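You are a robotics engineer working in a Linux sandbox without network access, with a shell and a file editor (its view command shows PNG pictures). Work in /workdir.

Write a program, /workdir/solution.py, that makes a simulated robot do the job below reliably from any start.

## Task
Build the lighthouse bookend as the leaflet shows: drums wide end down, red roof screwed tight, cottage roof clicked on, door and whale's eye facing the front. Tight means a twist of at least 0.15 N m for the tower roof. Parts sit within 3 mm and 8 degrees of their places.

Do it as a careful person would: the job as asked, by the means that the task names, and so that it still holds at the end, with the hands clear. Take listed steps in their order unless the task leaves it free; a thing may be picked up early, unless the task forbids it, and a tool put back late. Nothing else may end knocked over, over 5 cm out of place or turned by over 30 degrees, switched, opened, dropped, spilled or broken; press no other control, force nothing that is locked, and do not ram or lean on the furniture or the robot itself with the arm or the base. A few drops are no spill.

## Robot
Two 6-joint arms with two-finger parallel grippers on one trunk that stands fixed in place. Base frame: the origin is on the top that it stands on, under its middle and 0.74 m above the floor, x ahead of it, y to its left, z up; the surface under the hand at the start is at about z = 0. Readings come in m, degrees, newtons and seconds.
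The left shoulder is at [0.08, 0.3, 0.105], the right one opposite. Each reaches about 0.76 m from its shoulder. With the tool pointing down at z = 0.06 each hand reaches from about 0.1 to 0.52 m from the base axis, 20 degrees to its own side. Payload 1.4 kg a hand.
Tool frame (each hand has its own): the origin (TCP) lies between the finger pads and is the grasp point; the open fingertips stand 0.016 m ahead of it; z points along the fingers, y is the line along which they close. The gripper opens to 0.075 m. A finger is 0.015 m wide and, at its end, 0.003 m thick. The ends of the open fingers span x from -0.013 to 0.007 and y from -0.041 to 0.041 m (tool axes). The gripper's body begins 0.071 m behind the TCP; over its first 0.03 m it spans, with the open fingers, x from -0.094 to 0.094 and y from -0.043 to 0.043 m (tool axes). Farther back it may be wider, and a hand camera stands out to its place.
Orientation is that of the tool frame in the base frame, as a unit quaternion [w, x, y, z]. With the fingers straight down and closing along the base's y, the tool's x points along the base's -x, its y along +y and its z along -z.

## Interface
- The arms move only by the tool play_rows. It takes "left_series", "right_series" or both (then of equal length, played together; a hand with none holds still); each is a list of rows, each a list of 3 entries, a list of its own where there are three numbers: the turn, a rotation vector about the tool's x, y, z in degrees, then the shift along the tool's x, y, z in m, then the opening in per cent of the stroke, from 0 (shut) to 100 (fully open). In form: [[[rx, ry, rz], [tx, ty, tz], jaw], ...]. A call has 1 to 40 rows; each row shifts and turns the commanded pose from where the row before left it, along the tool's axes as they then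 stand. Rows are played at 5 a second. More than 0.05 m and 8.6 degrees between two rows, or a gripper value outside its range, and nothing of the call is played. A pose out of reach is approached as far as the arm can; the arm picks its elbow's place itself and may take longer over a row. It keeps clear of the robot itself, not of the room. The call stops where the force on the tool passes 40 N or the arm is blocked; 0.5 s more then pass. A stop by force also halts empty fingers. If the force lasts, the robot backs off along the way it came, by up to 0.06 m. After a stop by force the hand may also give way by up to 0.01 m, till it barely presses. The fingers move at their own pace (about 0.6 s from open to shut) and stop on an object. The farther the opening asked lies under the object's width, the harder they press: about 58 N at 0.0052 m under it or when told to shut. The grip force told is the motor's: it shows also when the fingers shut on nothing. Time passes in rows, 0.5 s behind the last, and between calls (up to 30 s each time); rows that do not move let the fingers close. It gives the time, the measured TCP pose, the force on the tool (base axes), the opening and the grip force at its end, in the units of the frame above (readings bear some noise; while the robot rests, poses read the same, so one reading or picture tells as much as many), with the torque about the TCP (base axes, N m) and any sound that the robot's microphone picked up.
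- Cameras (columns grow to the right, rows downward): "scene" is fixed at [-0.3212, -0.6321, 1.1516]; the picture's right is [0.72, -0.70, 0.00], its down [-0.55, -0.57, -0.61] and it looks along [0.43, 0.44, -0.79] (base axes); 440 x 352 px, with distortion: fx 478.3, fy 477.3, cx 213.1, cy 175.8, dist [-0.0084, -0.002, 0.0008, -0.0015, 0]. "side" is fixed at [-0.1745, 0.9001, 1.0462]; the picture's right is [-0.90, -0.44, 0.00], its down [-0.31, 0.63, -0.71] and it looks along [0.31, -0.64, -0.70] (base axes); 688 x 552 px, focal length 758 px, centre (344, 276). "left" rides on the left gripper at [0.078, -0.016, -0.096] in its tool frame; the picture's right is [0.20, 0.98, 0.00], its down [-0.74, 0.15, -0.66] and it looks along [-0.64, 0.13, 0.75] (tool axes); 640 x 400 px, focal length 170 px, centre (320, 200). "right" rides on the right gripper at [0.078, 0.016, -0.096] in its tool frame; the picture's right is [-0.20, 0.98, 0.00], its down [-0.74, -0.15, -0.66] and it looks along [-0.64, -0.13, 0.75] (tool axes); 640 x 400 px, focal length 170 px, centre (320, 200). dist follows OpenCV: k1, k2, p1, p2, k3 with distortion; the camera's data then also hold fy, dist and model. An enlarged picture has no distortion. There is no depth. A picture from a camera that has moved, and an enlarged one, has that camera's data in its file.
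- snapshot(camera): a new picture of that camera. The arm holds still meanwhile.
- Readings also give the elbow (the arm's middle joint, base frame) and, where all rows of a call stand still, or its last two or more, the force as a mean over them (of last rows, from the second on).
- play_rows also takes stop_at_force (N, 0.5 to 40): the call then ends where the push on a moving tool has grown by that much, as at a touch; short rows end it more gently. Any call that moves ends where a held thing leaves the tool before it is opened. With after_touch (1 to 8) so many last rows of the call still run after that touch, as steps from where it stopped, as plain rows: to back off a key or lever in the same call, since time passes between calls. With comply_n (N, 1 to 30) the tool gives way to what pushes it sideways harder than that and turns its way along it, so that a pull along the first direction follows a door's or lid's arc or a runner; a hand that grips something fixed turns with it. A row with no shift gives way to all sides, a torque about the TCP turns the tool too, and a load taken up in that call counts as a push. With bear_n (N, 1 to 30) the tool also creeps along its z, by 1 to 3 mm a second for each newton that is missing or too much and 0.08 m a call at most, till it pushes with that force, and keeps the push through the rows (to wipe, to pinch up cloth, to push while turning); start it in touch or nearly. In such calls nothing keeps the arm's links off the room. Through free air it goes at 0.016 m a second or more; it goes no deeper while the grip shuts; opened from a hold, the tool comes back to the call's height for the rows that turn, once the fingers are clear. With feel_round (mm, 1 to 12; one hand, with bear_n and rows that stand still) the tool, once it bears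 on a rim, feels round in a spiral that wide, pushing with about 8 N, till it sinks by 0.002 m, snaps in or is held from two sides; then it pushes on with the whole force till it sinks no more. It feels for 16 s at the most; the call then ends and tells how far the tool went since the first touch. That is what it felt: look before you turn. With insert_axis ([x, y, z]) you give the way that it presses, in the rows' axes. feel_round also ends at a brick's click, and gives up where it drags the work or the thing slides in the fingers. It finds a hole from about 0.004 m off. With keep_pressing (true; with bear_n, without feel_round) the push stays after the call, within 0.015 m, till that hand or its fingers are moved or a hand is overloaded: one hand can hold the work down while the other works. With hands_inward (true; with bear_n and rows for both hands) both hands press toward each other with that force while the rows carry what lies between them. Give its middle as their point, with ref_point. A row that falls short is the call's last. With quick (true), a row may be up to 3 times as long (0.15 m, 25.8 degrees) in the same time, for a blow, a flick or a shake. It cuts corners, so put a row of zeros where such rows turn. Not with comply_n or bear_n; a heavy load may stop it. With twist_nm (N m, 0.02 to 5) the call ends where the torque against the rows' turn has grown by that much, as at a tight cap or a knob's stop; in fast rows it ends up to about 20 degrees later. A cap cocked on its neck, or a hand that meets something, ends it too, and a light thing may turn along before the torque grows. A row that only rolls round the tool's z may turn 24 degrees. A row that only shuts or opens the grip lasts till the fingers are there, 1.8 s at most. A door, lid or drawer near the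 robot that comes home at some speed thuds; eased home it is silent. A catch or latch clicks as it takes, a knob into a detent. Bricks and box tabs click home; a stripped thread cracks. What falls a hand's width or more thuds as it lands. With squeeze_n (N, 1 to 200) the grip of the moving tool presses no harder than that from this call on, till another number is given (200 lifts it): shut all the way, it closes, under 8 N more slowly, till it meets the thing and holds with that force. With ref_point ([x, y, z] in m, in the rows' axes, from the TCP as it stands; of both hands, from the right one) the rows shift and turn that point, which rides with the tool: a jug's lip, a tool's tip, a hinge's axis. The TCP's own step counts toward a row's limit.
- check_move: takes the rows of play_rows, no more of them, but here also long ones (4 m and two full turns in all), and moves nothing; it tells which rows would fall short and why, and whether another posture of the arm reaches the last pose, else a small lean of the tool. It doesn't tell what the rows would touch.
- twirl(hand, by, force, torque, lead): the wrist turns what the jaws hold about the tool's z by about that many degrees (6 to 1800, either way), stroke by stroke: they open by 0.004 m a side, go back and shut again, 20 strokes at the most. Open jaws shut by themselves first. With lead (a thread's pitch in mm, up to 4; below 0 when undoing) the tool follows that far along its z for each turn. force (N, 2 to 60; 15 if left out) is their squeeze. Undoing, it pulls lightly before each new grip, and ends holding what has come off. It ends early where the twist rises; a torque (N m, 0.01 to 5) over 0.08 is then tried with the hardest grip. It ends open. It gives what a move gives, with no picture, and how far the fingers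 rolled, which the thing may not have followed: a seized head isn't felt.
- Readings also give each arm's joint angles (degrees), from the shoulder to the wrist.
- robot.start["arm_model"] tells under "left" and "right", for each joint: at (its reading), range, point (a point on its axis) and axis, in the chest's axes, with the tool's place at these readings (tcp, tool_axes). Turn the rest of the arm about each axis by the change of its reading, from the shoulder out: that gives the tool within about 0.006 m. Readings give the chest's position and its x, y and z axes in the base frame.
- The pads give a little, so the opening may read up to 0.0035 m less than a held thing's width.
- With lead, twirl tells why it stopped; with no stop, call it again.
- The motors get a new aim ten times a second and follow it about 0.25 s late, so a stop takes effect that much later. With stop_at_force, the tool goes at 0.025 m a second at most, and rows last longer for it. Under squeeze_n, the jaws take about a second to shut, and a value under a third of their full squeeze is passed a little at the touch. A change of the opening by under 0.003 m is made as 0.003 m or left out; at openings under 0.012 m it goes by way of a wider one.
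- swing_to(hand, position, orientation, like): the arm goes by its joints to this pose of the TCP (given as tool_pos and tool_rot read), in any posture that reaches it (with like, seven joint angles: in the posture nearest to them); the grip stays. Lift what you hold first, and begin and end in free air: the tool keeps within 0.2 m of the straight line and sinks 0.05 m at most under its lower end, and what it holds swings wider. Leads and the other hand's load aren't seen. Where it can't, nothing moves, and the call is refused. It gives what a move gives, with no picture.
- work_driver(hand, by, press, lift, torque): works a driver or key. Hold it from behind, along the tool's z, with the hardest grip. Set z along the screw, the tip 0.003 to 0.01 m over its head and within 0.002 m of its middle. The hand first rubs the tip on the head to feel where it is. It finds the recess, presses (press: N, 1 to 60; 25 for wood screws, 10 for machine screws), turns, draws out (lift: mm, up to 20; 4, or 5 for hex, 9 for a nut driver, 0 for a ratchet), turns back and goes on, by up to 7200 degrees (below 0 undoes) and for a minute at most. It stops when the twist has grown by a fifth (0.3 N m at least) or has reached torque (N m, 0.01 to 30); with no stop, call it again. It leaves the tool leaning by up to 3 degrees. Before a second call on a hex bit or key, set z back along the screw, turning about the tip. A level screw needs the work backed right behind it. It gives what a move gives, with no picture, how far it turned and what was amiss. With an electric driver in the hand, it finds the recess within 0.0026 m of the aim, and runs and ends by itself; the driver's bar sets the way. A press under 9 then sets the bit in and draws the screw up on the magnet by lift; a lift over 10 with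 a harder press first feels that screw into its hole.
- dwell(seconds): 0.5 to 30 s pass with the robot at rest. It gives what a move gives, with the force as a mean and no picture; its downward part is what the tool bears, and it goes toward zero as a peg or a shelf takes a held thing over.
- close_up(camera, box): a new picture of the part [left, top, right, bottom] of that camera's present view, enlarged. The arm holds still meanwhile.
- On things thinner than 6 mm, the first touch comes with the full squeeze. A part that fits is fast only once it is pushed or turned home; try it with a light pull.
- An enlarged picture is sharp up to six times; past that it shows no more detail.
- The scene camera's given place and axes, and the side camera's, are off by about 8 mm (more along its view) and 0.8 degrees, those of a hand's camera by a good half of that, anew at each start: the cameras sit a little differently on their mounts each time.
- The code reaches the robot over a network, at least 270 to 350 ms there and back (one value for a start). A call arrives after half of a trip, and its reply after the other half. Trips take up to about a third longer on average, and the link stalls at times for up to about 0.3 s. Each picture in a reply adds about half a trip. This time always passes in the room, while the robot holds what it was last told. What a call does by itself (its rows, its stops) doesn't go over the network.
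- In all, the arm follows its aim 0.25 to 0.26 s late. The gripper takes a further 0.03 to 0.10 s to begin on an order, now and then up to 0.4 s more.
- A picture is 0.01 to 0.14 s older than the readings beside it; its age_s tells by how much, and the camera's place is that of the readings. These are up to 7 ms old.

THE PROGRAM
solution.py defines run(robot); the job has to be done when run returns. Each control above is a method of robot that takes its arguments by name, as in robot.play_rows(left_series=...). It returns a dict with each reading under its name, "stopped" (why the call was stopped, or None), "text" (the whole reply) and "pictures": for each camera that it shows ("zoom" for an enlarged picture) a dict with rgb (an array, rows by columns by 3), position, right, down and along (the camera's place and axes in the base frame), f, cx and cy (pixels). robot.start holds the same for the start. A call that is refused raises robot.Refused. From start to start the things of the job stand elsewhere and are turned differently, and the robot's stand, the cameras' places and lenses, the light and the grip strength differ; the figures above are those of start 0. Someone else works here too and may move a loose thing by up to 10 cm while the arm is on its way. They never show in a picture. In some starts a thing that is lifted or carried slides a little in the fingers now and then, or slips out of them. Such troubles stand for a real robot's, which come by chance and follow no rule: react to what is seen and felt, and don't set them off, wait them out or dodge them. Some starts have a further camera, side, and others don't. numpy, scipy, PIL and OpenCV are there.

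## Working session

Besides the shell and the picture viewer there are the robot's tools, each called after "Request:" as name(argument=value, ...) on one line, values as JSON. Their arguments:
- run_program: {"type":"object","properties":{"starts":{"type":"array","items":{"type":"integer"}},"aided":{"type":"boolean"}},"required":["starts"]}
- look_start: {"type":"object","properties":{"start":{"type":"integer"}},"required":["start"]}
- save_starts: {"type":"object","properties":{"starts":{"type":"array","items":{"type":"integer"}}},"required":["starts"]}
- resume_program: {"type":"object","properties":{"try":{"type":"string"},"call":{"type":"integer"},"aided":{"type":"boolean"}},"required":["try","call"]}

Start 0 reads:
t: 0.0
left_tool_pos: [0.3966, 0.2966, 0.1167]
left_tool_rot: [-0.008, 0.0, 1.0, -0.003]
left_ft_force: [0.1, 0.0, -0.5]
left_torque: [-0.04, -0.02, -0.01]
left_gripper_width: 0.0751
left_gripper_force: 0.1
left_joint angles: [0.4, 25.2, 0.0, 75.7, 79.9, 89.7, 0.4]
left_elbow: [0.192, 0.2989, 0.3439]
right_tool_pos: [0.3956, -0.2966, 0.1217]
right_tool_rot: [-0.015, 0.0, 1.0, 0.002]
right_ft_force: [0.0, 0.1, -0.2]
right_torque: [0.0, 0.0, 0.03]
right_gripper_width: 0.0751
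right_gripper_force: 0.1
right_joint angles: [0.4, 25.9, 0.0, 73.8, 82.1, 89.7, 0.4]
right_elbow: [0.1949, -0.2989, 0.3431]
chest position: [0.0, 0.0002, 0.1049]
chest axes: [[1.0, 0.0, 0.0], [0.0, 1.0, 0.0], [0.0, 0.0, 1.0]]
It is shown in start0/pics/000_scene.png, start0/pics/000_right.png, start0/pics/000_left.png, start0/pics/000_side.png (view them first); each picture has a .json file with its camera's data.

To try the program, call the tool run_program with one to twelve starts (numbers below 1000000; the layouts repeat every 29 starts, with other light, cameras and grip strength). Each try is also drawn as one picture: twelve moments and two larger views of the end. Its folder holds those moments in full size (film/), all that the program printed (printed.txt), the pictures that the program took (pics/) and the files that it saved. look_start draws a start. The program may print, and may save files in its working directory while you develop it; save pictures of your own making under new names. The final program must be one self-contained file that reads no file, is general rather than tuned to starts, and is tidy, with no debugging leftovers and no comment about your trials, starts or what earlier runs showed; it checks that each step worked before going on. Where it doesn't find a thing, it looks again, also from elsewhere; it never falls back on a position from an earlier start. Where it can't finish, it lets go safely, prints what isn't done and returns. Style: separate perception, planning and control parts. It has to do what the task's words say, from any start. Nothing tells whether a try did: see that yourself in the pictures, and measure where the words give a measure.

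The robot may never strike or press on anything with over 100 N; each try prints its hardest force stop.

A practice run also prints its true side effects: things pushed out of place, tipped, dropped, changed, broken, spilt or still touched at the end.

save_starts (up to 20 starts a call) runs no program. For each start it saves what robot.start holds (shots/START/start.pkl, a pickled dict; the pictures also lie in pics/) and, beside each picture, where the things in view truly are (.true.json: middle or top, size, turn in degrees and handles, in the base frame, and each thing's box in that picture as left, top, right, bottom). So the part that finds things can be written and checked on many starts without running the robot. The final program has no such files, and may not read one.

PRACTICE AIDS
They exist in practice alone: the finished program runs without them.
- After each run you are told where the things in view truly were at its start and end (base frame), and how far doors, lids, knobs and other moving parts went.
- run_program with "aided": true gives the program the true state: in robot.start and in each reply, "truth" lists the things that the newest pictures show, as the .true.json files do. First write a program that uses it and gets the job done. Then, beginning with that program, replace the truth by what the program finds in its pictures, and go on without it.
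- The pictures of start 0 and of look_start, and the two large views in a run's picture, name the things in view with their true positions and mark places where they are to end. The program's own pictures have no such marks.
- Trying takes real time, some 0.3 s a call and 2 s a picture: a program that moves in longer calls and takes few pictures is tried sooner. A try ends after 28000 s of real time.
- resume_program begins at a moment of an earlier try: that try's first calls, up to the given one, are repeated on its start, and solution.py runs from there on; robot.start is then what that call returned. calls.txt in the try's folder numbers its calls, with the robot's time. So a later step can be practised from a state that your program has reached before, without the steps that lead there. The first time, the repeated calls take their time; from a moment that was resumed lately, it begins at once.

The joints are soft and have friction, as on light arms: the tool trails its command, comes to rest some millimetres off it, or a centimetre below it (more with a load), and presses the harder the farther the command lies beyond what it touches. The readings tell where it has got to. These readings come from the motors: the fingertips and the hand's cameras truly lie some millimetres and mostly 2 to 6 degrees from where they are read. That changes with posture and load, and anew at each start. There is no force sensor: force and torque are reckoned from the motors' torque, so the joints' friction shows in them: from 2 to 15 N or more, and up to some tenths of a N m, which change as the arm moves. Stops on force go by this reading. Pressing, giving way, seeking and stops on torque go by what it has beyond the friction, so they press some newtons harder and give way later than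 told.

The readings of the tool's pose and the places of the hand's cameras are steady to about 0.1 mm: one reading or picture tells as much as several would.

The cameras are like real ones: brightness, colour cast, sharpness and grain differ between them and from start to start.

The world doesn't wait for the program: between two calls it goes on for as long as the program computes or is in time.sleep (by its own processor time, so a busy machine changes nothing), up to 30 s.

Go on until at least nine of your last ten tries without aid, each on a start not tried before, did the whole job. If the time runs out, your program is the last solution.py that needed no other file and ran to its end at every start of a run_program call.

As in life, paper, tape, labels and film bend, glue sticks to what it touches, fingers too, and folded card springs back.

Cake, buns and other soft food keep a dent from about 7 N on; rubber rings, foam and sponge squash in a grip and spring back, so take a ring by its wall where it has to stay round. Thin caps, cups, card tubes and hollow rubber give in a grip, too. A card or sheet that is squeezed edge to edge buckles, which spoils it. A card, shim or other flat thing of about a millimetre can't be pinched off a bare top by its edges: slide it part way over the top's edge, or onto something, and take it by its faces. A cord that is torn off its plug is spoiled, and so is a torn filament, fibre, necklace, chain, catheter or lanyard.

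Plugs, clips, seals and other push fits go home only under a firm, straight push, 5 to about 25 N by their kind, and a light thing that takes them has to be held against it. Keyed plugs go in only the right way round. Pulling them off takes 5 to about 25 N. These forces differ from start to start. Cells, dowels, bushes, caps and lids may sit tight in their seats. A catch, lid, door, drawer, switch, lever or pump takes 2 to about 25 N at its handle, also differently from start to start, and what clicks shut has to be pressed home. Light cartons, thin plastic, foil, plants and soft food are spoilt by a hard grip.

```bash
cd /workdir; ls -laR . | head -50; cat start0/pics/*.json
```

```text
.:
total 16
drwxr-xr-x  4 agent agent 4096 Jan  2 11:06 .
drwxr-xr-x 22 root  root  4096 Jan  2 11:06 ..
drwxr-xr-x  2 agent agent 4096 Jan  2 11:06 pics
drwxr-xr-x  3 agent agent 4096 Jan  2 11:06 start0

./pics:
total 8
drwxr-xr-x 2 agent agent 4096 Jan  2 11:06 .
drwxr-xr-x 4 agent agent 4096 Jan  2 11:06 ..

./start0:
total 12
drwxr-xr-x 3 agent agent 4096 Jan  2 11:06 .
drwxr-xr-x 4 agent agent 4096 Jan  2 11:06 ..
drwxr-xr-x 2 agent agent 4096 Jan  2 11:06 pics

./start0/pics:
total 1636
drwxr-xr-x 2 agent agent   4096 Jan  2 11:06 .
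drwxr-xr-x 3 agent agent   4096 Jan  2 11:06 ..
-rw-r--r-- 1 agent agent    194 Jan  1  1970 000_left.json
-rw-r--r-- 1 agent agent 370129 Jan  1  1970 000_left.png
-rw-r--r-- 1 agent agent    199 Jan  1  1970 000_right.json
-rw-r--r-- 1 agent agent 307447 Jan  1  1970 000_right.png
-rw-r--r-- 1 agent agent    278 Jan  1  1970 000_scene.json
-rw-r--r-- 1 agent agent 275866 Jan  1  1970 000_scene.png
-rw-r--r-- 1 agent agent    199 Jan  1  1970 000_side.json
-rw-r--r-- 1 agent agent 687160 Jan  1  1970 000_side.png
{"position": [0.32, 0.2816, 0.2134], "right": [-0.2028, 0.9792, -0.0019], "down": [0.7472, 0.156, 0.646], "along": [0.6329, 0.1296, -0.7633], "f": 169.5, "cx": 320.0, "cy": 200.0, "age_s": 0.09}{"position": [0.3204, -0.2804, 0.2199], "right": [0.2027, 0.9792, -0.0017], "down": [0.7567, -0.1556, 0.6349], "along": [0.6215, -0.13, -0.7726], "f": 169.5, "cx": 320.0, "cy": 200.0, "age_s": 0.082}{"position": [-0.3212, -0.6321, 1.1516], "right": [0.7165, -0.6975, 0.0], "down": [-0.5523, -0.5674, -0.6107], "along": [0.426, 0.4376, -0.7918], "f": 478.3, "cx": 213.1, "cy": 175.8, "fy": 477.3, "dist": [-0.0084, -0.002, 0.0008, -0.0015, 0], "model": "radial", "age_s": 0.074}{"position": [-0.1745, 0.9001, 1.0462], "right": [-0.8979, -0.4401, 0.0], "down": [-0.3098, 0.632, -0.7103], "along": [0.3126, -0.6378, -0.7039], "f": 758.3, "cx": 344.0, "cy": 276.0, "age_s": 0.095}
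```

View /workdir/start0/pics/000_scene.png

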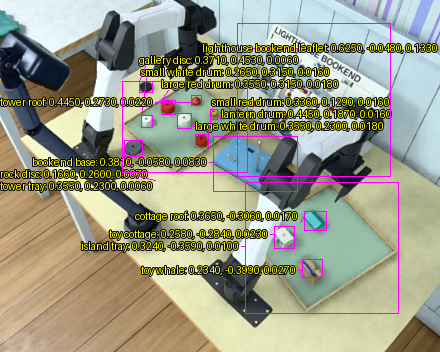

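View /workdir/start0/pics/000_side.png

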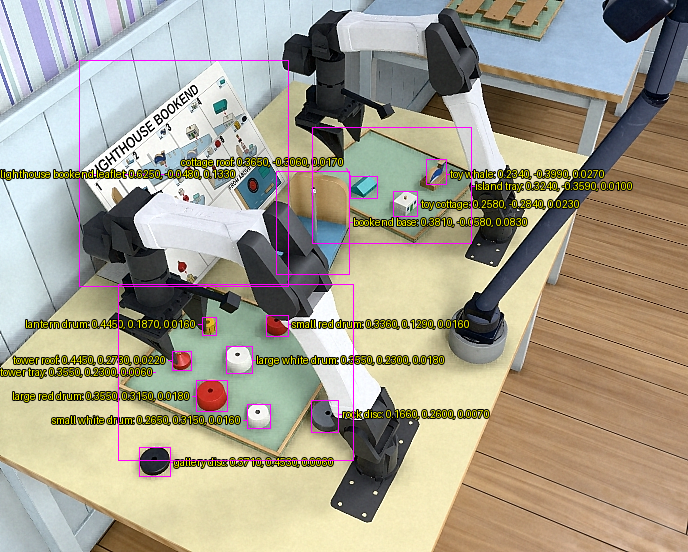

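View /workdir/start0/pics/000_left.png

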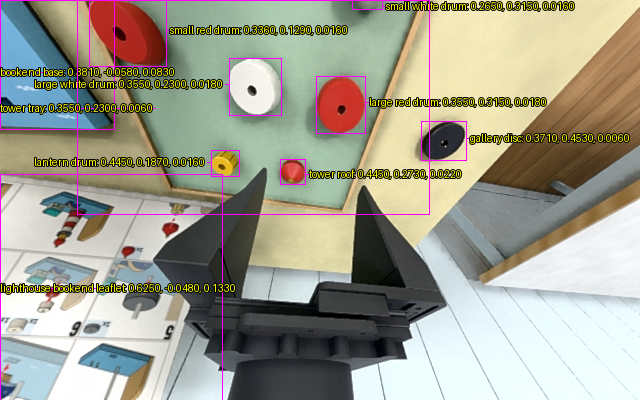

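View /workdir/start0/pics/000_right.png

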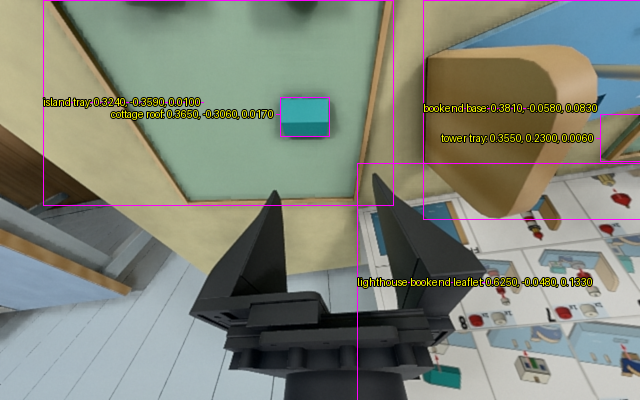

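Request:
save_starts(starts=[0,1,2,3,4,5,6,7,8,9,10,11,12,13,14,15,16,17,18,19])

```text
shots/0: start.pkl, pics/000_scene.true.json, pics/000_right.true.json, pics/000_left.true.json, pics/000_side.true.json
shots/1: start.pkl, pics/000_scene.true.json, pics/000_right.true.json, pics/000_left.true.json, pics/000_side.true.json
shots/2: start.pkl, pics/000_scene.true.json, pics/000_right.true.json, pics/000_left.true.json, pics/000_side.true.json
shots/3: start.pkl, pics/000_scene.true.json, pics/000_right.true.json, pics/000_left.true.json, pics/000_side.true.json
shots/4: start.pkl, pics/000_scene.true.json, pics/000_right.true.json, pics/000_left.true.json, pics/000_side.true.json
shots/5: start.pkl, pics/000_scene.true.json, pics/000_right.true.json, pics/000_left.true.json, pics/000_side.true.json
shots/6: start.pkl, pics/000_scene.true.json, pics/000_right.true.json, pics/000_left.true.json, pics/000_side.true.json
shots/7: start.pkl, pics/000_scene.true.json, pics/000_right.true.json, pics/000_left.true.json, pics/000_side.true.json
shots/8: start.pkl, pics/000_scene.true.json, pics/000_right.true.json, pics/000_left.true.json, pics/000_side.true.json
shots/9: start.pkl, pics/000_scene.true.json, pics/000_right.true.json, pics/000_left.true.json, pics/000_side.true.json
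shots/10: start.pkl, pics/000_scene.true.json, pics/000_right.true.json, pics/000_left.true.json, pics/000_side.true.json
shots/11: start.pkl, pics/000_scene.true.json, pics/000_right.true.json, pics/000_left.true.json, pics/000_side.true.json
shots/12: start.pkl, pics/000_scene.true.json, pics/000_right.true.json, pics/000_left.true.json, pics/000_side.true.json
shots/13: start.pkl, pics/000_scene.true.json, pics/000_right.true.json, pics/000_left.true.json, pics/000_side.true.json
shots/14: start.pkl, pics/000_scene.true.json, pics/000_right.true.json, pics/000_left.true.json, pics/000_side.true.json
shots/15: start.pkl, pics/000_scene.true.json, pics/000_right.true.json, pics/000_left.true.json, pics/000_side.true.json
shots/16: start.pkl, pics/000_scene.true.json, pics/000_right.true.json, pics/000_left.true.json, pics/000_side.true.json
shots/17: start.pkl, pics/000_scene.true.json, pics/000_right.true.json, pics/000_left.true.json, pics/000_side.true.json
shots/18: start.pkl, pics/000_scene.true.json, pics/000_right.true.json, pics/000_left.true.json, pics/000_side.true.json
shots/19: start.pkl, pics/000_scene.true.json, pics/000_right.true.json, pics/000_left.true.json, pics/000_side.true.json
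```

```bash
cd /workdir; nproc; free -g; python3 -c "import numpy, scipy, cv2, PIL; print(numpy.__version__, scipy.__version__, cv2.__version__, PIL.__version__)"; python3 --version; pip list 2>/dev/null
```

```text
2
               total        used        free      shared  buff/cache   available
Mem:               3           0           3           0           0           3
Swap:              0           0           0
2.3.5 1.16.1 4.12.0 12.3.0
Python 3.13.15
```

Request:
save_starts(starts=[20,21,22,23,24,25,26,27,28])

```text
shots/20: start.pkl, pics/000_scene.true.json, pics/000_right.true.json, pics/000_left.true.json, pics/000_side.true.json
shots/21: start.pkl, pics/000_scene.true.json, pics/000_right.true.json, pics/000_left.true.json, pics/000_side.true.json
shots/22: start.pkl, pics/000_scene.true.json, pics/000_right.true.json, pics/000_left.true.json, pics/000_side.true.json
shots/23: start.pkl, pics/000_scene.true.json, pics/000_right.true.json, pics/000_left.true.json, pics/000_side.true.json
shots/24: start.pkl, pics/000_scene.true.json, pics/000_right.true.json, pics/000_left.true.json, pics/000_side.true.json
shots/25: start.pkl, pics/000_scene.true.json, pics/000_right.true.json, pics/000_left.true.json, pics/000_side.true.json
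shots/26: start.pkl, pics/000_scene.true.json, pics/000_right.true.json, pics/000_left.true.json, pics/000_side.true.json
shots/27: start.pkl, pics/000_scene.true.json, pics/000_right.true.json, pics/000_left.true.json, pics/000_side.true.json
shots/28: start.pkl, pics/000_scene.true.json, pics/000_right.true.json, pics/000_left.true.json, pics/000_side.true.json
```

```bash
cd /workdir; ls shots/0 shots/0/pics; cat shots/0/pics/000_side.true.json; echo; python3 -c "
import pickle
s=pickle.load(open('shots/0/start.pkl','rb'))
for k,v in s.items():
    if k=='pictures':
        for c,p in v.items(): print(c,{a:(b if a!='rgb' else b.shape) for a,b in p.items()})
    else: print(k,repr(v))
"
```

```text
shots/0:
pics
start.pkl

shots/0/pics:
000_left.json
000_left.png
000_left.true.json
000_right.json
000_right.png
000_right.true.json
000_scene.json
000_scene.png
000_scene.true.json
000_side.json
000_side.png
000_side.true.json
{"time_s": 0.0, "things": [{"name": "bookend base", "centre": [0.381, -0.058, 0.083], "size": [0.224, 0.12, 0.166], "yaw": 99.0, "tilt": 0, "foot_top_z": [0.0, 0.166], "box": [276, 171, 349, 274]}, {"name": "rock disc", "centre": [0.166, 0.26, 0.007], "size": [0.056, 0.053, 0.014], "yaw": 73.0, "tilt": 0, "foot_top_z": [0.0, 0.014], "box": [311, 400, 338, 432]}, {"name": "large red drum", "centre": [0.355, 0.315, 0.018], "size": [0.05, 0.048, 0.024], "yaw": -90.0, "tilt": 0, "foot_top_z": [0.006, 0.03], "box": [196, 380, 227, 411]}, {"name": "large white drum", "centre": [0.355, 0.23, 0.018], "size": [0.046, 0.043, 0.024], "yaw": -90.0, "tilt": 0, "foot_top_z": [0.006, 0.03], "box": [226, 346, 252, 373]}, {"name": "small red drum", "centre": [0.336, 0.129, 0.016], "size": [0.041, 0.039, 0.02], "yaw": 65.0, "tilt": 0, "foot_top_z": [0.006, 0.026], "box":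 [266, 315, 288, 336]}, {"name": "small white drum", "centre": [0.265, 0.315, 0.016], "size": [0.038, 0.036, 0.02], "yaw": -90.0, "tilt": 0, "foot_top_z": [0.006, 0.026], "box": [247, 404, 270, 428]}, {"name": "gallery disc", "centre": [0.371, 0.453, 0.006], "size": [0.046, 0.044, 0.011], "yaw": 93.0, "tilt": 0, "foot_top_z": [0.0, 0.011], "box": [139, 447, 170, 476]}, {"name": "lantern drum", "centre": [0.445, 0.187, 0.016], "size": [0.026, 0.025, 0.02], "yaw": -90.0, "tilt": 0, "foot_top_z": [0.006, 0.026], "box": [202, 317, 216, 335]}, {"name": "toy cottage", "centre": [0.258, -0.284, 0.023], "size": [0.044, 0.032, 0.033], "yaw": -101.0, "tilt": 0, "foot_top_z": [0.006, 0.039], "box": [393, 191, 417, 216]}, {"name": "toy whale", "centre": [0.234, -0.399, 0.027], "size": [0.061, 0.012, 0.038], "yaw": -101.0, "tilt": 0, "foot_top_z": [0.008, 0.046], "box": [426, 159, 446, 184]}, {"name": "tower roof", "centre": [0.445, 0.273, 0.022], "size": [0.033, 0.031, 0.031], "yaw": -90.0, "tilt": 0, "foot_top_z": [0.006, 0.037], "box": [172, 351, 191, 370]}, {"name": "cottage roof", "centre": [0.365, -0.306, 0.017], "size": [0.05, 0.038, 0.022], "yaw": -101.0, "tilt": 0, "foot_top_z": [0.006, 0.028], "box": [350, 176, 377, 198]}, {"name": "tower tray", "centre": [0.355, 0.23, 0.006], "size": [0.27, 0.31, 0.012], "yaw": -90.0, "tilt": 0, "foot_top_z": [0.0, 0.012], "box": [118, 284, 353, 460]}, {"name": "island tray", "centre": [0.324, -0.359, 0.01], "size": [0.27, 0.31, 0.02], "yaw": -101.0, "tilt": 0, "foot_top_z": [0.0, 0.02], "box": [312, 127, 471, 243]}, {"name": "lighthouse bookend leaflet", "centre": [0.625, -0.048, 0.133], "size": [0.42, 0.193, 0.265], "yaw": -91.0, "tilt": 0, "foot_top_z": [0.0, 0.265], "box": [79, 60, 288, 286]}]}
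stopped None
text 't: 0.0\nleft_tool_pos: [0.3966, 0.2966, 0.1167]\nleft_tool_rot: [-0.008, 0.0, 1.0, -0.003]\nleft_ft_force: [0.1, 0.0, -0.5]\nleft_torque: [-0.04, -0.02, -0.01]\nleft_gripper_width: 0.0751\nleft_gripper_force: 0.1\nleft_joint angles: [0.4, 25.2, 0.0, 75.7, 79.9, 89.7, 0.4]\nleft_elbow: [0.192, 0.2989, 0.3439]\nright_tool_pos: [0.3956, -0.2966, 0.1217]\nright_tool_rot: [-0.015, 0.0, 1.0, 0.002]\nright_ft_force: [0.0, 0.1, -0.2]\nright_torque: [0.0, 0.0, 0.03]\nright_gripper_width: 0.0751\nright_gripper_force: 0.1\nright_joint angles: [0.4, 25.9, 0.0, 73.8, 82.1, 89.7, 0.4]\nright_elbow: [0.1949, -0.2989, 0.3431]\nchest position: [0.0, 0.0002, 0.1049]\nchest axes: [[1.0, 0.0, 0.0], [0.0, 1.0, 0.0], [0.0, 0.0, 1.0]]'
t 0.0
left_tool_pos [0.3966, 0.2966, 0.1167]
left_tool_rot [-0.008, 0.0, 1.0, -0.003]
left_ft_force [0.1, 0.0, -0.5]
left_torque [-0.04, -0.02, -0.01]
left_gripper_width 0.0751
left_gripper_force 0.1
left_joint angles [0.4, 25.2, 0.0, 75.7, 79.9, 89.7, 0.4]
left_elbow [0.192, 0.2989, 0.3439]
right_tool_pos [0.3956, -0.2966, 0.1217]
right_tool_rot [-0.015, 0.0, 1.0, 0.002]
right_ft_force [0.0, 0.1, -0.2]
right_torque [0.0, 0.0, 0.03]
right_gripper_width 0.0751
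right_gripper_force 0.1
right_joint angles [0.4, 25.9, 0.0, 73.8, 82.1, 89.7, 0.4]
right_elbow [0.1949, -0.2989, 0.3431]
chest position [0.0, 0.0002, 0.1049]
chest axes [[1.0, 0.0, 0.0], [0.0, 1.0, 0.0], [0.0, 0.0, 1.0]]
scene {'position': array([-0.3212, -0.6321,  1.1516]), 'right': array([ 0.7165, -0.6975,  0.    ]), 'down': array([-0.5523, -0.5674, -0.6107]), 'along': array([ 0.426 ,  0.4376, -0.7918]), 'f': 478.3, 'cx': 213.1, 'cy': 175.8, 'fy': 477.3, 'dist': array([-0.0084, -0.002 ,  0.0008, -0.0015,  0.    ]), 'model': 'radial', 'age_s': 0.074, 'rgb': (352, 440, 3)}
right {'position': array([ 0.3204, -0.2804,  0.2199]), 'right': array([ 0.2027,  0.9792, -0.0017]), 'down': array([ 0.7567, -0.1556,  0.6349]), 'along': array([ 0.6215, -0.13  , -0.7726]), 'f': 169.5, 'cx': 320.0, 'cy': 200.0, 'age_s': 0.082, 'rgb': (400, 640, 3)}
left {'position': array([0.32  , 0.2816, 0.2134]), 'right': array([-0.2028,  0.9792, -0.0019]), 'down': array([0.7472, 0.156 , 0.646 ]), 'along': array([ 0.6329,  0.1296, -0.7633]), 'f': 169.5, 'cx': 320.0, 'cy': 200.0, 'age_s': 0.09, 'rgb': (400, 640, 3)}
side {'position': array([-0.1745,  0.9001,  1.0462]), 'right': array([-0.8979, -0.4401,  0.    ]), 'down': array([-0.3098,  0.632 , -0.7103]), 'along': array([ 0.3126, -0.6378, -0.7039]), 'f': 758.3, 'cx': 344.0, 'cy': 276.0, 'age_s': 0.095, 'rgb': (552, 688, 3)}
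arm_model {'left': {'at': [0.38, 25.21, 0.0, 75.72, 79.94, 89.72, 0.39], 'range': [[-148.0, 173.0], [-88.0, 118.0], [0.0, 0.0], [2.0, 175.0], [-88.0, 88.0], [2.0, 178.0], [-118.0, 118.0]], 'point': [[0.06, 0.3, -0.0409], [0.08, 0.2998, 0.0], [0.08, 0.2998, 0.0], [0.1925, 0.2991, 0.2389], [0.4444, 0.2974, 0.2513], [0.4828, 0.2972, 0.1768], [0.4427, 0.2973, 0.1421]], 'axis': [[0.0, 0.0, -1.0], [0.0066, 1.0, 0.0], [0.0, 0.0, 0.0], [0.0066, 1.0, 0.0], [0.0066, 1.0, 0.0], [0.9999, -0.0066, -0.0151], [0.0151, 0.0048, 0.9999]], 'slides': [False, False, False, False, False, False, False], 'tcp': [0.3967, 0.2967, 0.0117], 'tool_axes': [[-0.9999, -0.0002, 0.0151], [-0.0003, 1.0, -0.0048], [-0.0151, -0.0048, -0.9999]]}, 'right': {'at': [0.42, 25.88, 0.0, 73.78, 82.06, 89.74, 0.38], 'range': [[-148.0, 173.0], [-88.0, 118.0], [0.0, 0.0], [2.0, 175.0], [-88.0, 88.0], [2.0, 178.0], [-118.0, 118.0]], 'point': [[0.06, -0.3, -0.0409], [0.08, -0.2998, 0.0], [0.08, -0.2998, 0.0], [0.1952, -0.299, 0.2376], [0.4468, -0.2972, 0.2556], [0.4841, -0.2969, 0.1805], [0.4435, -0.297, 0.1464]], 'axis': [[0.0, 0.0, 1.0], [-0.0073, 1.0, 0.0], [0.0, 0.0, 0.0], [-0.0073, 1.0, 0.0], [-0.0073, 1.0, 0.0], [-0.9995, -0.0073, 0.03], [-0.0301, 0.0043, -0.9995]], 'slides': [False, False, False, False, False, False, False], 'tcp': [0.3956, -0.2965, 0.0167], 'tool_axes': [[-0.9996, -0.0006, 0.0301], [-0.0005, 1.0, 0.0043], [-0.0301, 0.0043, -0.9995]]}}
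```

```bash
cd /workdir; python3 -c "
import json,glob
for s in range(29):
    T={}
    for f in glob.glob(f'shots/{s}/pics/*.true.json'):
        for t in json.load(open(f))['things']: T[t['name']]=t
    print('== start',s, len(T))
    for n in sorted(T):
        t=T[n]; print('   %-28s'%n,t['centre'],t['size'],t['yaw'],t['tilt'],t['foot_top_z'], {k:v for k,v in t.items() if k not in ('name','centre','size','yaw','tilt','foot_top_z','box')} or '')
" > /tmp/all.txt; head -130 /tmp/all.txt
```

```text
== start 0 15
   bookend base                 [0.381, -0.058, 0.083] [0.224, 0.12, 0.166] 99.0 0 [0.0, 0.166] 
   cottage roof                 [0.365, -0.306, 0.017] [0.05, 0.038, 0.022] -101.0 0 [0.006, 0.028] 
   gallery disc                 [0.371, 0.453, 0.006] [0.046, 0.044, 0.011] 93.0 0 [0.0, 0.011] 
   island tray                  [0.324, -0.359, 0.01] [0.27, 0.31, 0.02] -101.0 0 [0.0, 0.02] 
   lantern drum                 [0.445, 0.187, 0.016] [0.026, 0.025, 0.02] -90.0 0 [0.006, 0.026] 
   large red drum               [0.355, 0.315, 0.018] [0.05, 0.048, 0.024] -90.0 0 [0.006, 0.03] 
   large white drum             [0.355, 0.23, 0.018] [0.046, 0.043, 0.024] -90.0 0 [0.006, 0.03] 
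   lighthouse bookend leaflet   [0.625, -0.048, 0.133] [0.42, 0.193, 0.265] -91.0 0 [0.0, 0.265] 
   rock disc                    [0.166, 0.26, 0.007] [0.056, 0.053, 0.014] 73.0 0 [0.0, 0.014] 
   small red drum               [0.336, 0.129, 0.016] [0.041, 0.039, 0.02] 65.0 0 [0.006, 0.026] 
   small white drum             [0.265, 0.315, 0.016] [0.038, 0.036, 0.02] -90.0 0 [0.006, 0.026] 
   tower roof                   [0.445, 0.273, 0.022] [0.033, 0.031, 0.031] -90.0 0 [0.006, 0.037] 
   tower tray                   [0.355, 0.23, 0.006] [0.27, 0.31, 0.012] -90.0 0 [0.0, 0.012] 
   toy cottage                  [0.258, -0.284, 0.023] [0.044, 0.032, 0.033] -101.0 0 [0.006, 0.039] 
   toy whale                    [0.234, -0.399, 0.027] [0.061, 0.012, 0.038] -101.0 0 [0.008, 0.046] 
== start 1 15
   bookend base                 [0.202, -0.072, 0.083] [0.224, 0.12, 0.166] 157.0 0 [0.0, 0.166] 
   cottage roof                 [0.355, -0.327, 0.017] [0.05, 0.038, 0.022] -128.0 0 [0.006, 0.028] 
   gallery disc                 [0.245, 0.256, 0.012] [0.046, 0.044, 0.011] -100.0 0 [0.006, 0.017] 
   island tray                  [0.315, -0.38, 0.01] [0.27, 0.31, 0.02] -81.0 0 [0.0, 0.02] 
   lantern drum                 [0.415, 0.183, 0.016] [0.026, 0.025, 0.02] -100.0 0 [0.006, 0.026] 
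   large red drum               [0.348, 0.325, 0.018] [0.05, 0.048, 0.024] -100.0 0 [0.006, 0.03] 
   large white drum             [0.334, 0.241, 0.018] [0.046, 0.043, 0.024] -100.0 0 [0.006, 0.03] 
   lighthouse bookend leaflet   [0.631, -0.058, 0.133] [0.42, 0.193, 0.265] -90.0 0 [0.0, 0.265] 
   rock disc                    [0.479, -0.075, 0.007] [0.056, 0.053, 0.014] -76.0 0 [0.0, 0.014] 
   small red drum               [0.319, 0.157, 0.016] [0.041, 0.039, 0.02] -100.0 0 [0.006, 0.026] 
   small white drum             [0.259, 0.34, 0.016] [0.038, 0.036, 0.02] -100.0 0 [0.006, 0.026] 
   tower roof                   [0.424, 0.284, 0.022] [0.033, 0.031, 0.031] 66.0 0 [0.006, 0.037] 
   tower tray                   [0.334, 0.241, 0.006] [0.27, 0.31, 0.012] -100.0 0 [0.0, 0.012] 
   toy cottage                  [0.211, -0.341, 0.023] [0.044, 0.032, 0.033] -107.0 0 [0.006, 0.039] 
   toy whale                    [0.245, -0.404, 0.025] [0.061, 0.012, 0.038] 13.0 0 [0.006, 0.044] 
== start 2 15
   bookend base                 [0.163, -0.056, 0.083] [0.224, 0.12, 0.166] 80.0 0 [0.0, 0.166] 
   cottage roof                 [0.317, -0.313, 0.017] [0.05, 0.038, 0.022] -82.0 0 [0.006, 0.028] 
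   gallery disc                 [0.333, -0.005, 0.006] [0.046, 0.044, 0.011] 111.0 0 [0.0, 0.011] 
   island tray                  [0.296, -0.376, 0.01] [0.27, 0.31, 0.02] -82.0 0 [0.0, 0.02] 
   lantern drum                 [0.456, 0.202, 0.016] [0.026, 0.025, 0.02] -161.0 0 [0.006, 0.026] 
   large red drum               [0.369, 0.317, 0.018] [0.05, 0.048, 0.024] -14.0 0 [0.006, 0.03] 
   large white drum             [0.355, 0.23, 0.018] [0.046, 0.043, 0.024] -90.0 0 [0.006, 0.03] 
   lighthouse bookend leaflet   [0.624, -0.05, 0.133] [0.42, 0.193, 0.265] -90.0 0 [0.0, 0.265] 
   rock disc                    [0.14, 0.131, 0.007] [0.056, 0.053, 0.014] 141.0 0 [0.0, 0.014] 
   small red drum               [0.355, 0.145, 0.016] [0.041, 0.039, 0.02] -90.0 0 [0.006, 0.026] 
   small white drum             [0.265, 0.315, 0.016] [0.038, 0.036, 0.02] -90.0 0 [0.006, 0.026] 
   tower roof                   [0.445, 0.273, 0.022] [0.033, 0.031, 0.031] -90.0 0 [0.006, 0.037] 
   tower tray                   [0.355, 0.23, 0.006] [0.27, 0.31, 0.012] -90.0 0 [0.0, 0.012] 
   toy cottage                  [0.208, -0.328, 0.023] [0.044, 0.032, 0.033] -82.0 0 [0.006, 0.039] 
   toy whale                    [0.225, -0.445, 0.027] [0.061, 0.012, 0.038] -82.0 0 [0.008, 0.046] 
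== start 3 14
   bookend base                 [0.392, 0.256, 0.083] [0.224, 0.12, 0.166] -80.0 0 [0.0, 0.166] 
   cottage roof                 [0.293, -0.009, 0.017] [0.05, 0.038, 0.022] -79.0 0 [0.006, 0.028] 
   gallery disc                 [0.236, 0.741, 0.006] [0.046, 0.044, 0.011] 145.0 0 [0.0, 0.011] 
   island tray                  [0.275, -0.074, 0.01] [0.27, 0.31, 0.02] -79.0 0 [0.0, 0.02] 
   lantern drum                 [0.445, 0.487, 0.016] [0.026, 0.025, 0.02] -90.0 0 [0.006, 0.026] 
   large red drum               [0.355, 0.615, 0.018] [0.05, 0.048, 0.024] -90.0 0 [0.006, 0.03] 
   large white drum             [0.339, 0.52, 0.018] [0.046, 0.043, 0.024] 153.0 0 [0.006, 0.03] 
   rock disc                    [0.156, 0.269, 0.007] [0.056, 0.053, 0.014] 75.0 0 [0.0, 0.014] 
   small red drum               [0.355, 0.445, 0.016] [0.041, 0.039, 0.02] -90.0 0 [0.006, 0.026] 
   small white drum             [0.265, 0.615, 0.016] [0.038, 0.036, 0.02] -90.0 0 [0.006, 0.026] 
   tower roof                   [0.445, 0.573, 0.022] [0.033, 0.031, 0.031] -90.0 0 [0.006, 0.037] 
   tower tray                   [0.355, 0.53, 0.006] [0.27, 0.31, 0.012] -90.0 0 [0.0, 0.012] 
   toy cottage                  [0.185, -0.03, 0.023] [0.044, 0.032, 0.033] -79.0 0 [0.006, 0.039] 
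   toy whale                    [0.208, -0.145, 0.027] [0.061, 0.012, 0.038] -79.0 0 [0.008, 0.046] 
== start 4 15
   bookend base                 [0.261, -0.023, 0.083] [0.224, 0.12, 0.166] 178.0 0 [0.0, 0.166] 
   cottage roof                 [0.331, -0.204, 0.017] [0.05, 0.038, 0.022] 130.0 0 [0.006, 0.028] 
   gallery disc                 [0.147, 0.193, 0.006] [0.046, 0.044, 0.011] 91.0 0 [0.0, 0.011] 
   island tray                  [0.298, -0.256, 0.01] [0.27, 0.31, 0.02] -86.0 0 [0.0, 0.02] 
   lantern drum                 [0.445, 0.187, 0.016] [0.026, 0.025, 0.02] -90.0 0 [0.006, 0.026] 
   large red drum               [0.355, 0.315, 0.018] [0.05, 0.048, 0.024] -90.0 0 [0.006, 0.03] 
   large white drum             [0.355, 0.23, 0.018] [0.046, 0.043, 0.024] -90.0 0 [0.006, 0.03] 
   lighthouse bookend leaflet   [0.629, -0.04, 0.133] [0.42, 0.193, 0.265] -90.0 0 [0.0, 0.265] 
   rock disc                    [0.443, 0.002, 0.007] [0.056, 0.053, 0.014] 5.0 0 [0.0, 0.014] 
   small red drum               [0.355, 0.145, 0.016] [0.041, 0.039, 0.02] -90.0 0 [0.006, 0.026] 
   small white drum             [0.265, 0.315, 0.016] [0.038, 0.036, 0.02] -90.0 0 [0.006, 0.026] 
   tower roof                   [0.445, 0.273, 0.022] [0.033, 0.031, 0.031] -90.0 0 [0.006, 0.037] 
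   tower tray                   [0.355, 0.23, 0.006] [0.27, 0.31, 0.012] -90.0 0 [0.0, 0.012] 
   toy cottage                  [0.22, -0.21, 0.023] [0.044, 0.032, 0.033] 162.0 0 [0.006, 0.039] 
   toy whale                    [0.222, -0.319, 0.027] [0.061, 0.012, 0.038] -86.0 0 [0.008, 0.046] 
== start 5 15
   bookend base                 [0.255, 0.0, 0.083] [0.224, 0.12, 0.166] 10.0 0 [0.0, 0.166] 
   cottage roof                 [0.318, -0.239, 0.017] [0.05, 0.038, 0.022] -134.0 0 [0.006, 0.028] 
   gallery disc                 [0.617, 0.184, 0.006] [0.046, 0.044, 0.011] -170.0 0 [0.0, 0.011] 
   island tray                  [0.285, -0.325, 0.01] [0.27, 0.31, 0.02] -89.0 0 [0.0, 0.02] 
   lantern drum                 [0.437, 0.223, 0.016] [0.026, 0.025, 0.02] -86.0 0 [0.006, 0.026] 
   large red drum               [0.338, 0.345, 0.018] [0.05, 0.048, 0.024] -86.0 0 [0.006, 0.03] 
   large white drum             [0.344, 0.26, 0.018] [0.046, 0.043, 0.024] -86.0 0 [0.006, 0.03] 
   lighthouse bookend leaflet   [0.624, -0.097, 0.133] [0.42, 0.193, 0.265] -89.0 0 [0.0, 0.265] 
   rock disc                    [0.289, -0.136, 0.007] [0.056, 0.053, 0.014] 12.0 0 [0.0, 0.014] 
   small red drum               [0.359, 0.185, 0.016] [0.041, 0.039, 0.02] -68.0 0 [0.006, 0.026] 
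   small white drum             [0.248, 0.338, 0.016] [0.038, 0.036, 0.02] -86.0 0 [0.006, 0.026] 
   tower roof                   [0.431, 0.309, 0.022] [0.033, 0.031, 0.031] -86.0 0 [0.006, 0.037] 
   tower tray                   [0.344, 0.26, 0.006] [0.27, 0.31, 0.012] -86.0 0 [0.0, 0.012] 
   toy cottage                  [0.204, -0.254, 0.023] [0.044, 0.032, 0.033] -22.0 0 [0.006, 0.039] 
   toy whale                    [0.206, -0.384, 0.027] [0.061, 0.012, 0.038] -89.0 0 [0.008, 0.046] 
== start 6 15
   bookend base                 [0.361, -0.056, 0.083] [0.224, 0.12, 0.166] -178.0 0 [0.0, 0.166] 
   cottage roof                 [0.333, -0.279, 0.017] [0.05, 0.038, 0.022] 172.0 0 [0.006, 0.028] 
   gallery disc                 [0.317, 0.451, 0.006] [0.046, 0.044, 0.011] 17.0 0 [0.0, 0.011] 
   island tray                  [0.304, -0.36, 0.01] [0.27, 0.31, 0.02] -91.0 0 [0.0, 0.02] 
   lantern drum                 [0.445, 0.187, 0.016] [0.026, 0.025, 0.02] -90.0 0 [0.006, 0.026] 
   large red drum               [0.348, 0.307, 0.018] [0.05, 0.048, 0.024] -138.0 0 [0.006, 0.03] 
   large white drum             [0.357, 0.215, 0.018] [0.046, 0.043, 0.024] -99.0 0 [0.006, 0.03] 
   lighthouse bookend leaflet   [0.624, -0.05, 0.133] [0.42, 0.193, 0.265] -90.0 0 [0.0, 0.265] 
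   rock disc                    [0.278, 0.054, 0.007] [0.056, 0.053, 0.014] 89.0 0 [0.0, 0.014] 
   small red drum               [0.339, 0.137, 0.016] [0.041, 0.039, 0.02] -157.0 0 [0.006, 0.026] 
   small white drum             [0.252, 0.313, 0.016] [0.038, 0.036, 0.02] -120.0 0 [0.006, 0.026] 
   tower roof                   [0.445, 0.273, 0.022] [0.033, 0.031, 0.031] -90.0 0 [0.006, 0.037] 
   tower tray                   [0.355, 0.23, 0.006] [0.27, 0.31, 0.012] -90.0 0 [0.0, 0.012] 
   toy cottage                  [0.225, -0.298, 0.023] [0.044, 0.032, 0.033] -91.0 0 [0.006, 0.039] 
   toy whale                    [0.231, -0.363, 0.025] [0.061, 0.012, 0.038] -127.0 0 [0.006, 0.044] 
== start 7 15
   bookend base                 [0.21, -0.092, 0.083] [0.224, 0.12, 0.166] -171.0 0 [0.0, 0.166] 
   cottage roof                 [0.32, -0.366, 0.017] [0.05, 0.038, 0.022] -93.0 0 [0.006, 0.028] 
   gallery disc                 [0.44, -0.145, 0.006] [0.046, 0.044, 0.011] 165.0 0 [0.0, 0.011] 
   island tray                  [0.287, -0.424, 0.01] [0.27, 0.31, 0.02] -93.0 0 [0.0, 0.02] 
   lantern drum                 [0.426, 0.187, 0.016] [0.026, 0.025, 0.02] 1.0 0 [0.006, 0.026] 
   large red drum               [0.335, 0.303, 0.018] [0.05, 0.048, 0.024] -85.0 0 [0.006, 0.03] 
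   large white drum             [0.342, 0.218, 0.018] [0.046, 0.043, 0.024] -85.0 0 [0.006, 0.03] 
   lighthouse bookend leaflet   [0.63, -0.12, 0.133] [0.42, 0.193, 0.265] -91.0 0 [0.0, 0.265] 
   rock disc                    [0.263, 0.177, 0.013] [0.056, 0.053, 0.014] 2.0 0 [0.006, 0.02] 
   small red drum               [0.348, 0.133, 0.016] [0.041, 0.039, 0.02] -85.0 0 [0.006, 0.026] 
   small white drum             [0.245, 0.295, 0.016] [0.038, 0.036, 0.02] -85.0 0 [0.006, 0.026] 
   tower roof                   [0.41, 0.26, 0.022] [0.033, 0.031, 0.031] 2.0 0 [0.006, 0.037] 
   tower tray                   [0.342, 0.218, 0.006] [0.27, 0.31, 0.012] -85.0 0 [0.0, 0.012] 
   toy cottage                  [0.21, -0.359, 0.023] [0.044, 0.032, 0.033] -93.0 0 [0.006, 0.039] 
   toy whale                    [0.203, -0.476, 0.027] [0.061, 0.012, 0.038] -93.0 0 [0.008, 0.046] 
== start 8 14
   bookend base                 [0.297, 0.237, 0.083] [0.224, 0.12, 0.166] -163.0 0 [0.0, 0.166] 
   cottage roof                 [0.329, -0.039, 0.017] [0.05, 0.038, 0.022] 78.0 0 [0.006, 0.028] 
```

```bash
cd /workdir; mkdir -p tmp; python3 -c "
from PIL import Image
import os
for k,rng in enumerate([range(0,12),range(12,24),range(24,29)]):
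    W=Image.new('RGB',(4*480,3*384))
    for i,s in enumerate(rng):
        im=Image.open(f'shots/{s}/pics/000_scene.png'); print(s,im.size,os.path.exists(f'shots/{s}/pics/000_side.png'))
        W.paste(im.resize((480,384)),((i%4)*480,(i//4)*384))
    W.save(f'tmp/scenes{k}.png')
"
```

```text
0 (440, 352) True
1 (440, 352) True
2 (440, 352) True
3 (440, 352) True
4 (440, 352) True
5 (440, 352) True
6 (440, 352) True
7 (440, 352) True
8 (440, 352) True
9 (440, 352) True
10 (440, 352) True
11 (440, 352) True
12 (440, 352) True
13 (440, 352) True
14 (440, 352) True
15 (440, 352) True
16 (440, 352) True
17 (440, 352) True
18 (440, 352) True
19 (440, 352) True
20 (440, 352) True
21 (440, 352) True
22 (440, 352) True
23 (440, 352) True
24 (440, 352) True
25 (440, 352) True
26 (440, 352) True
27 (440, 352) True
28 (440, 352) True
```

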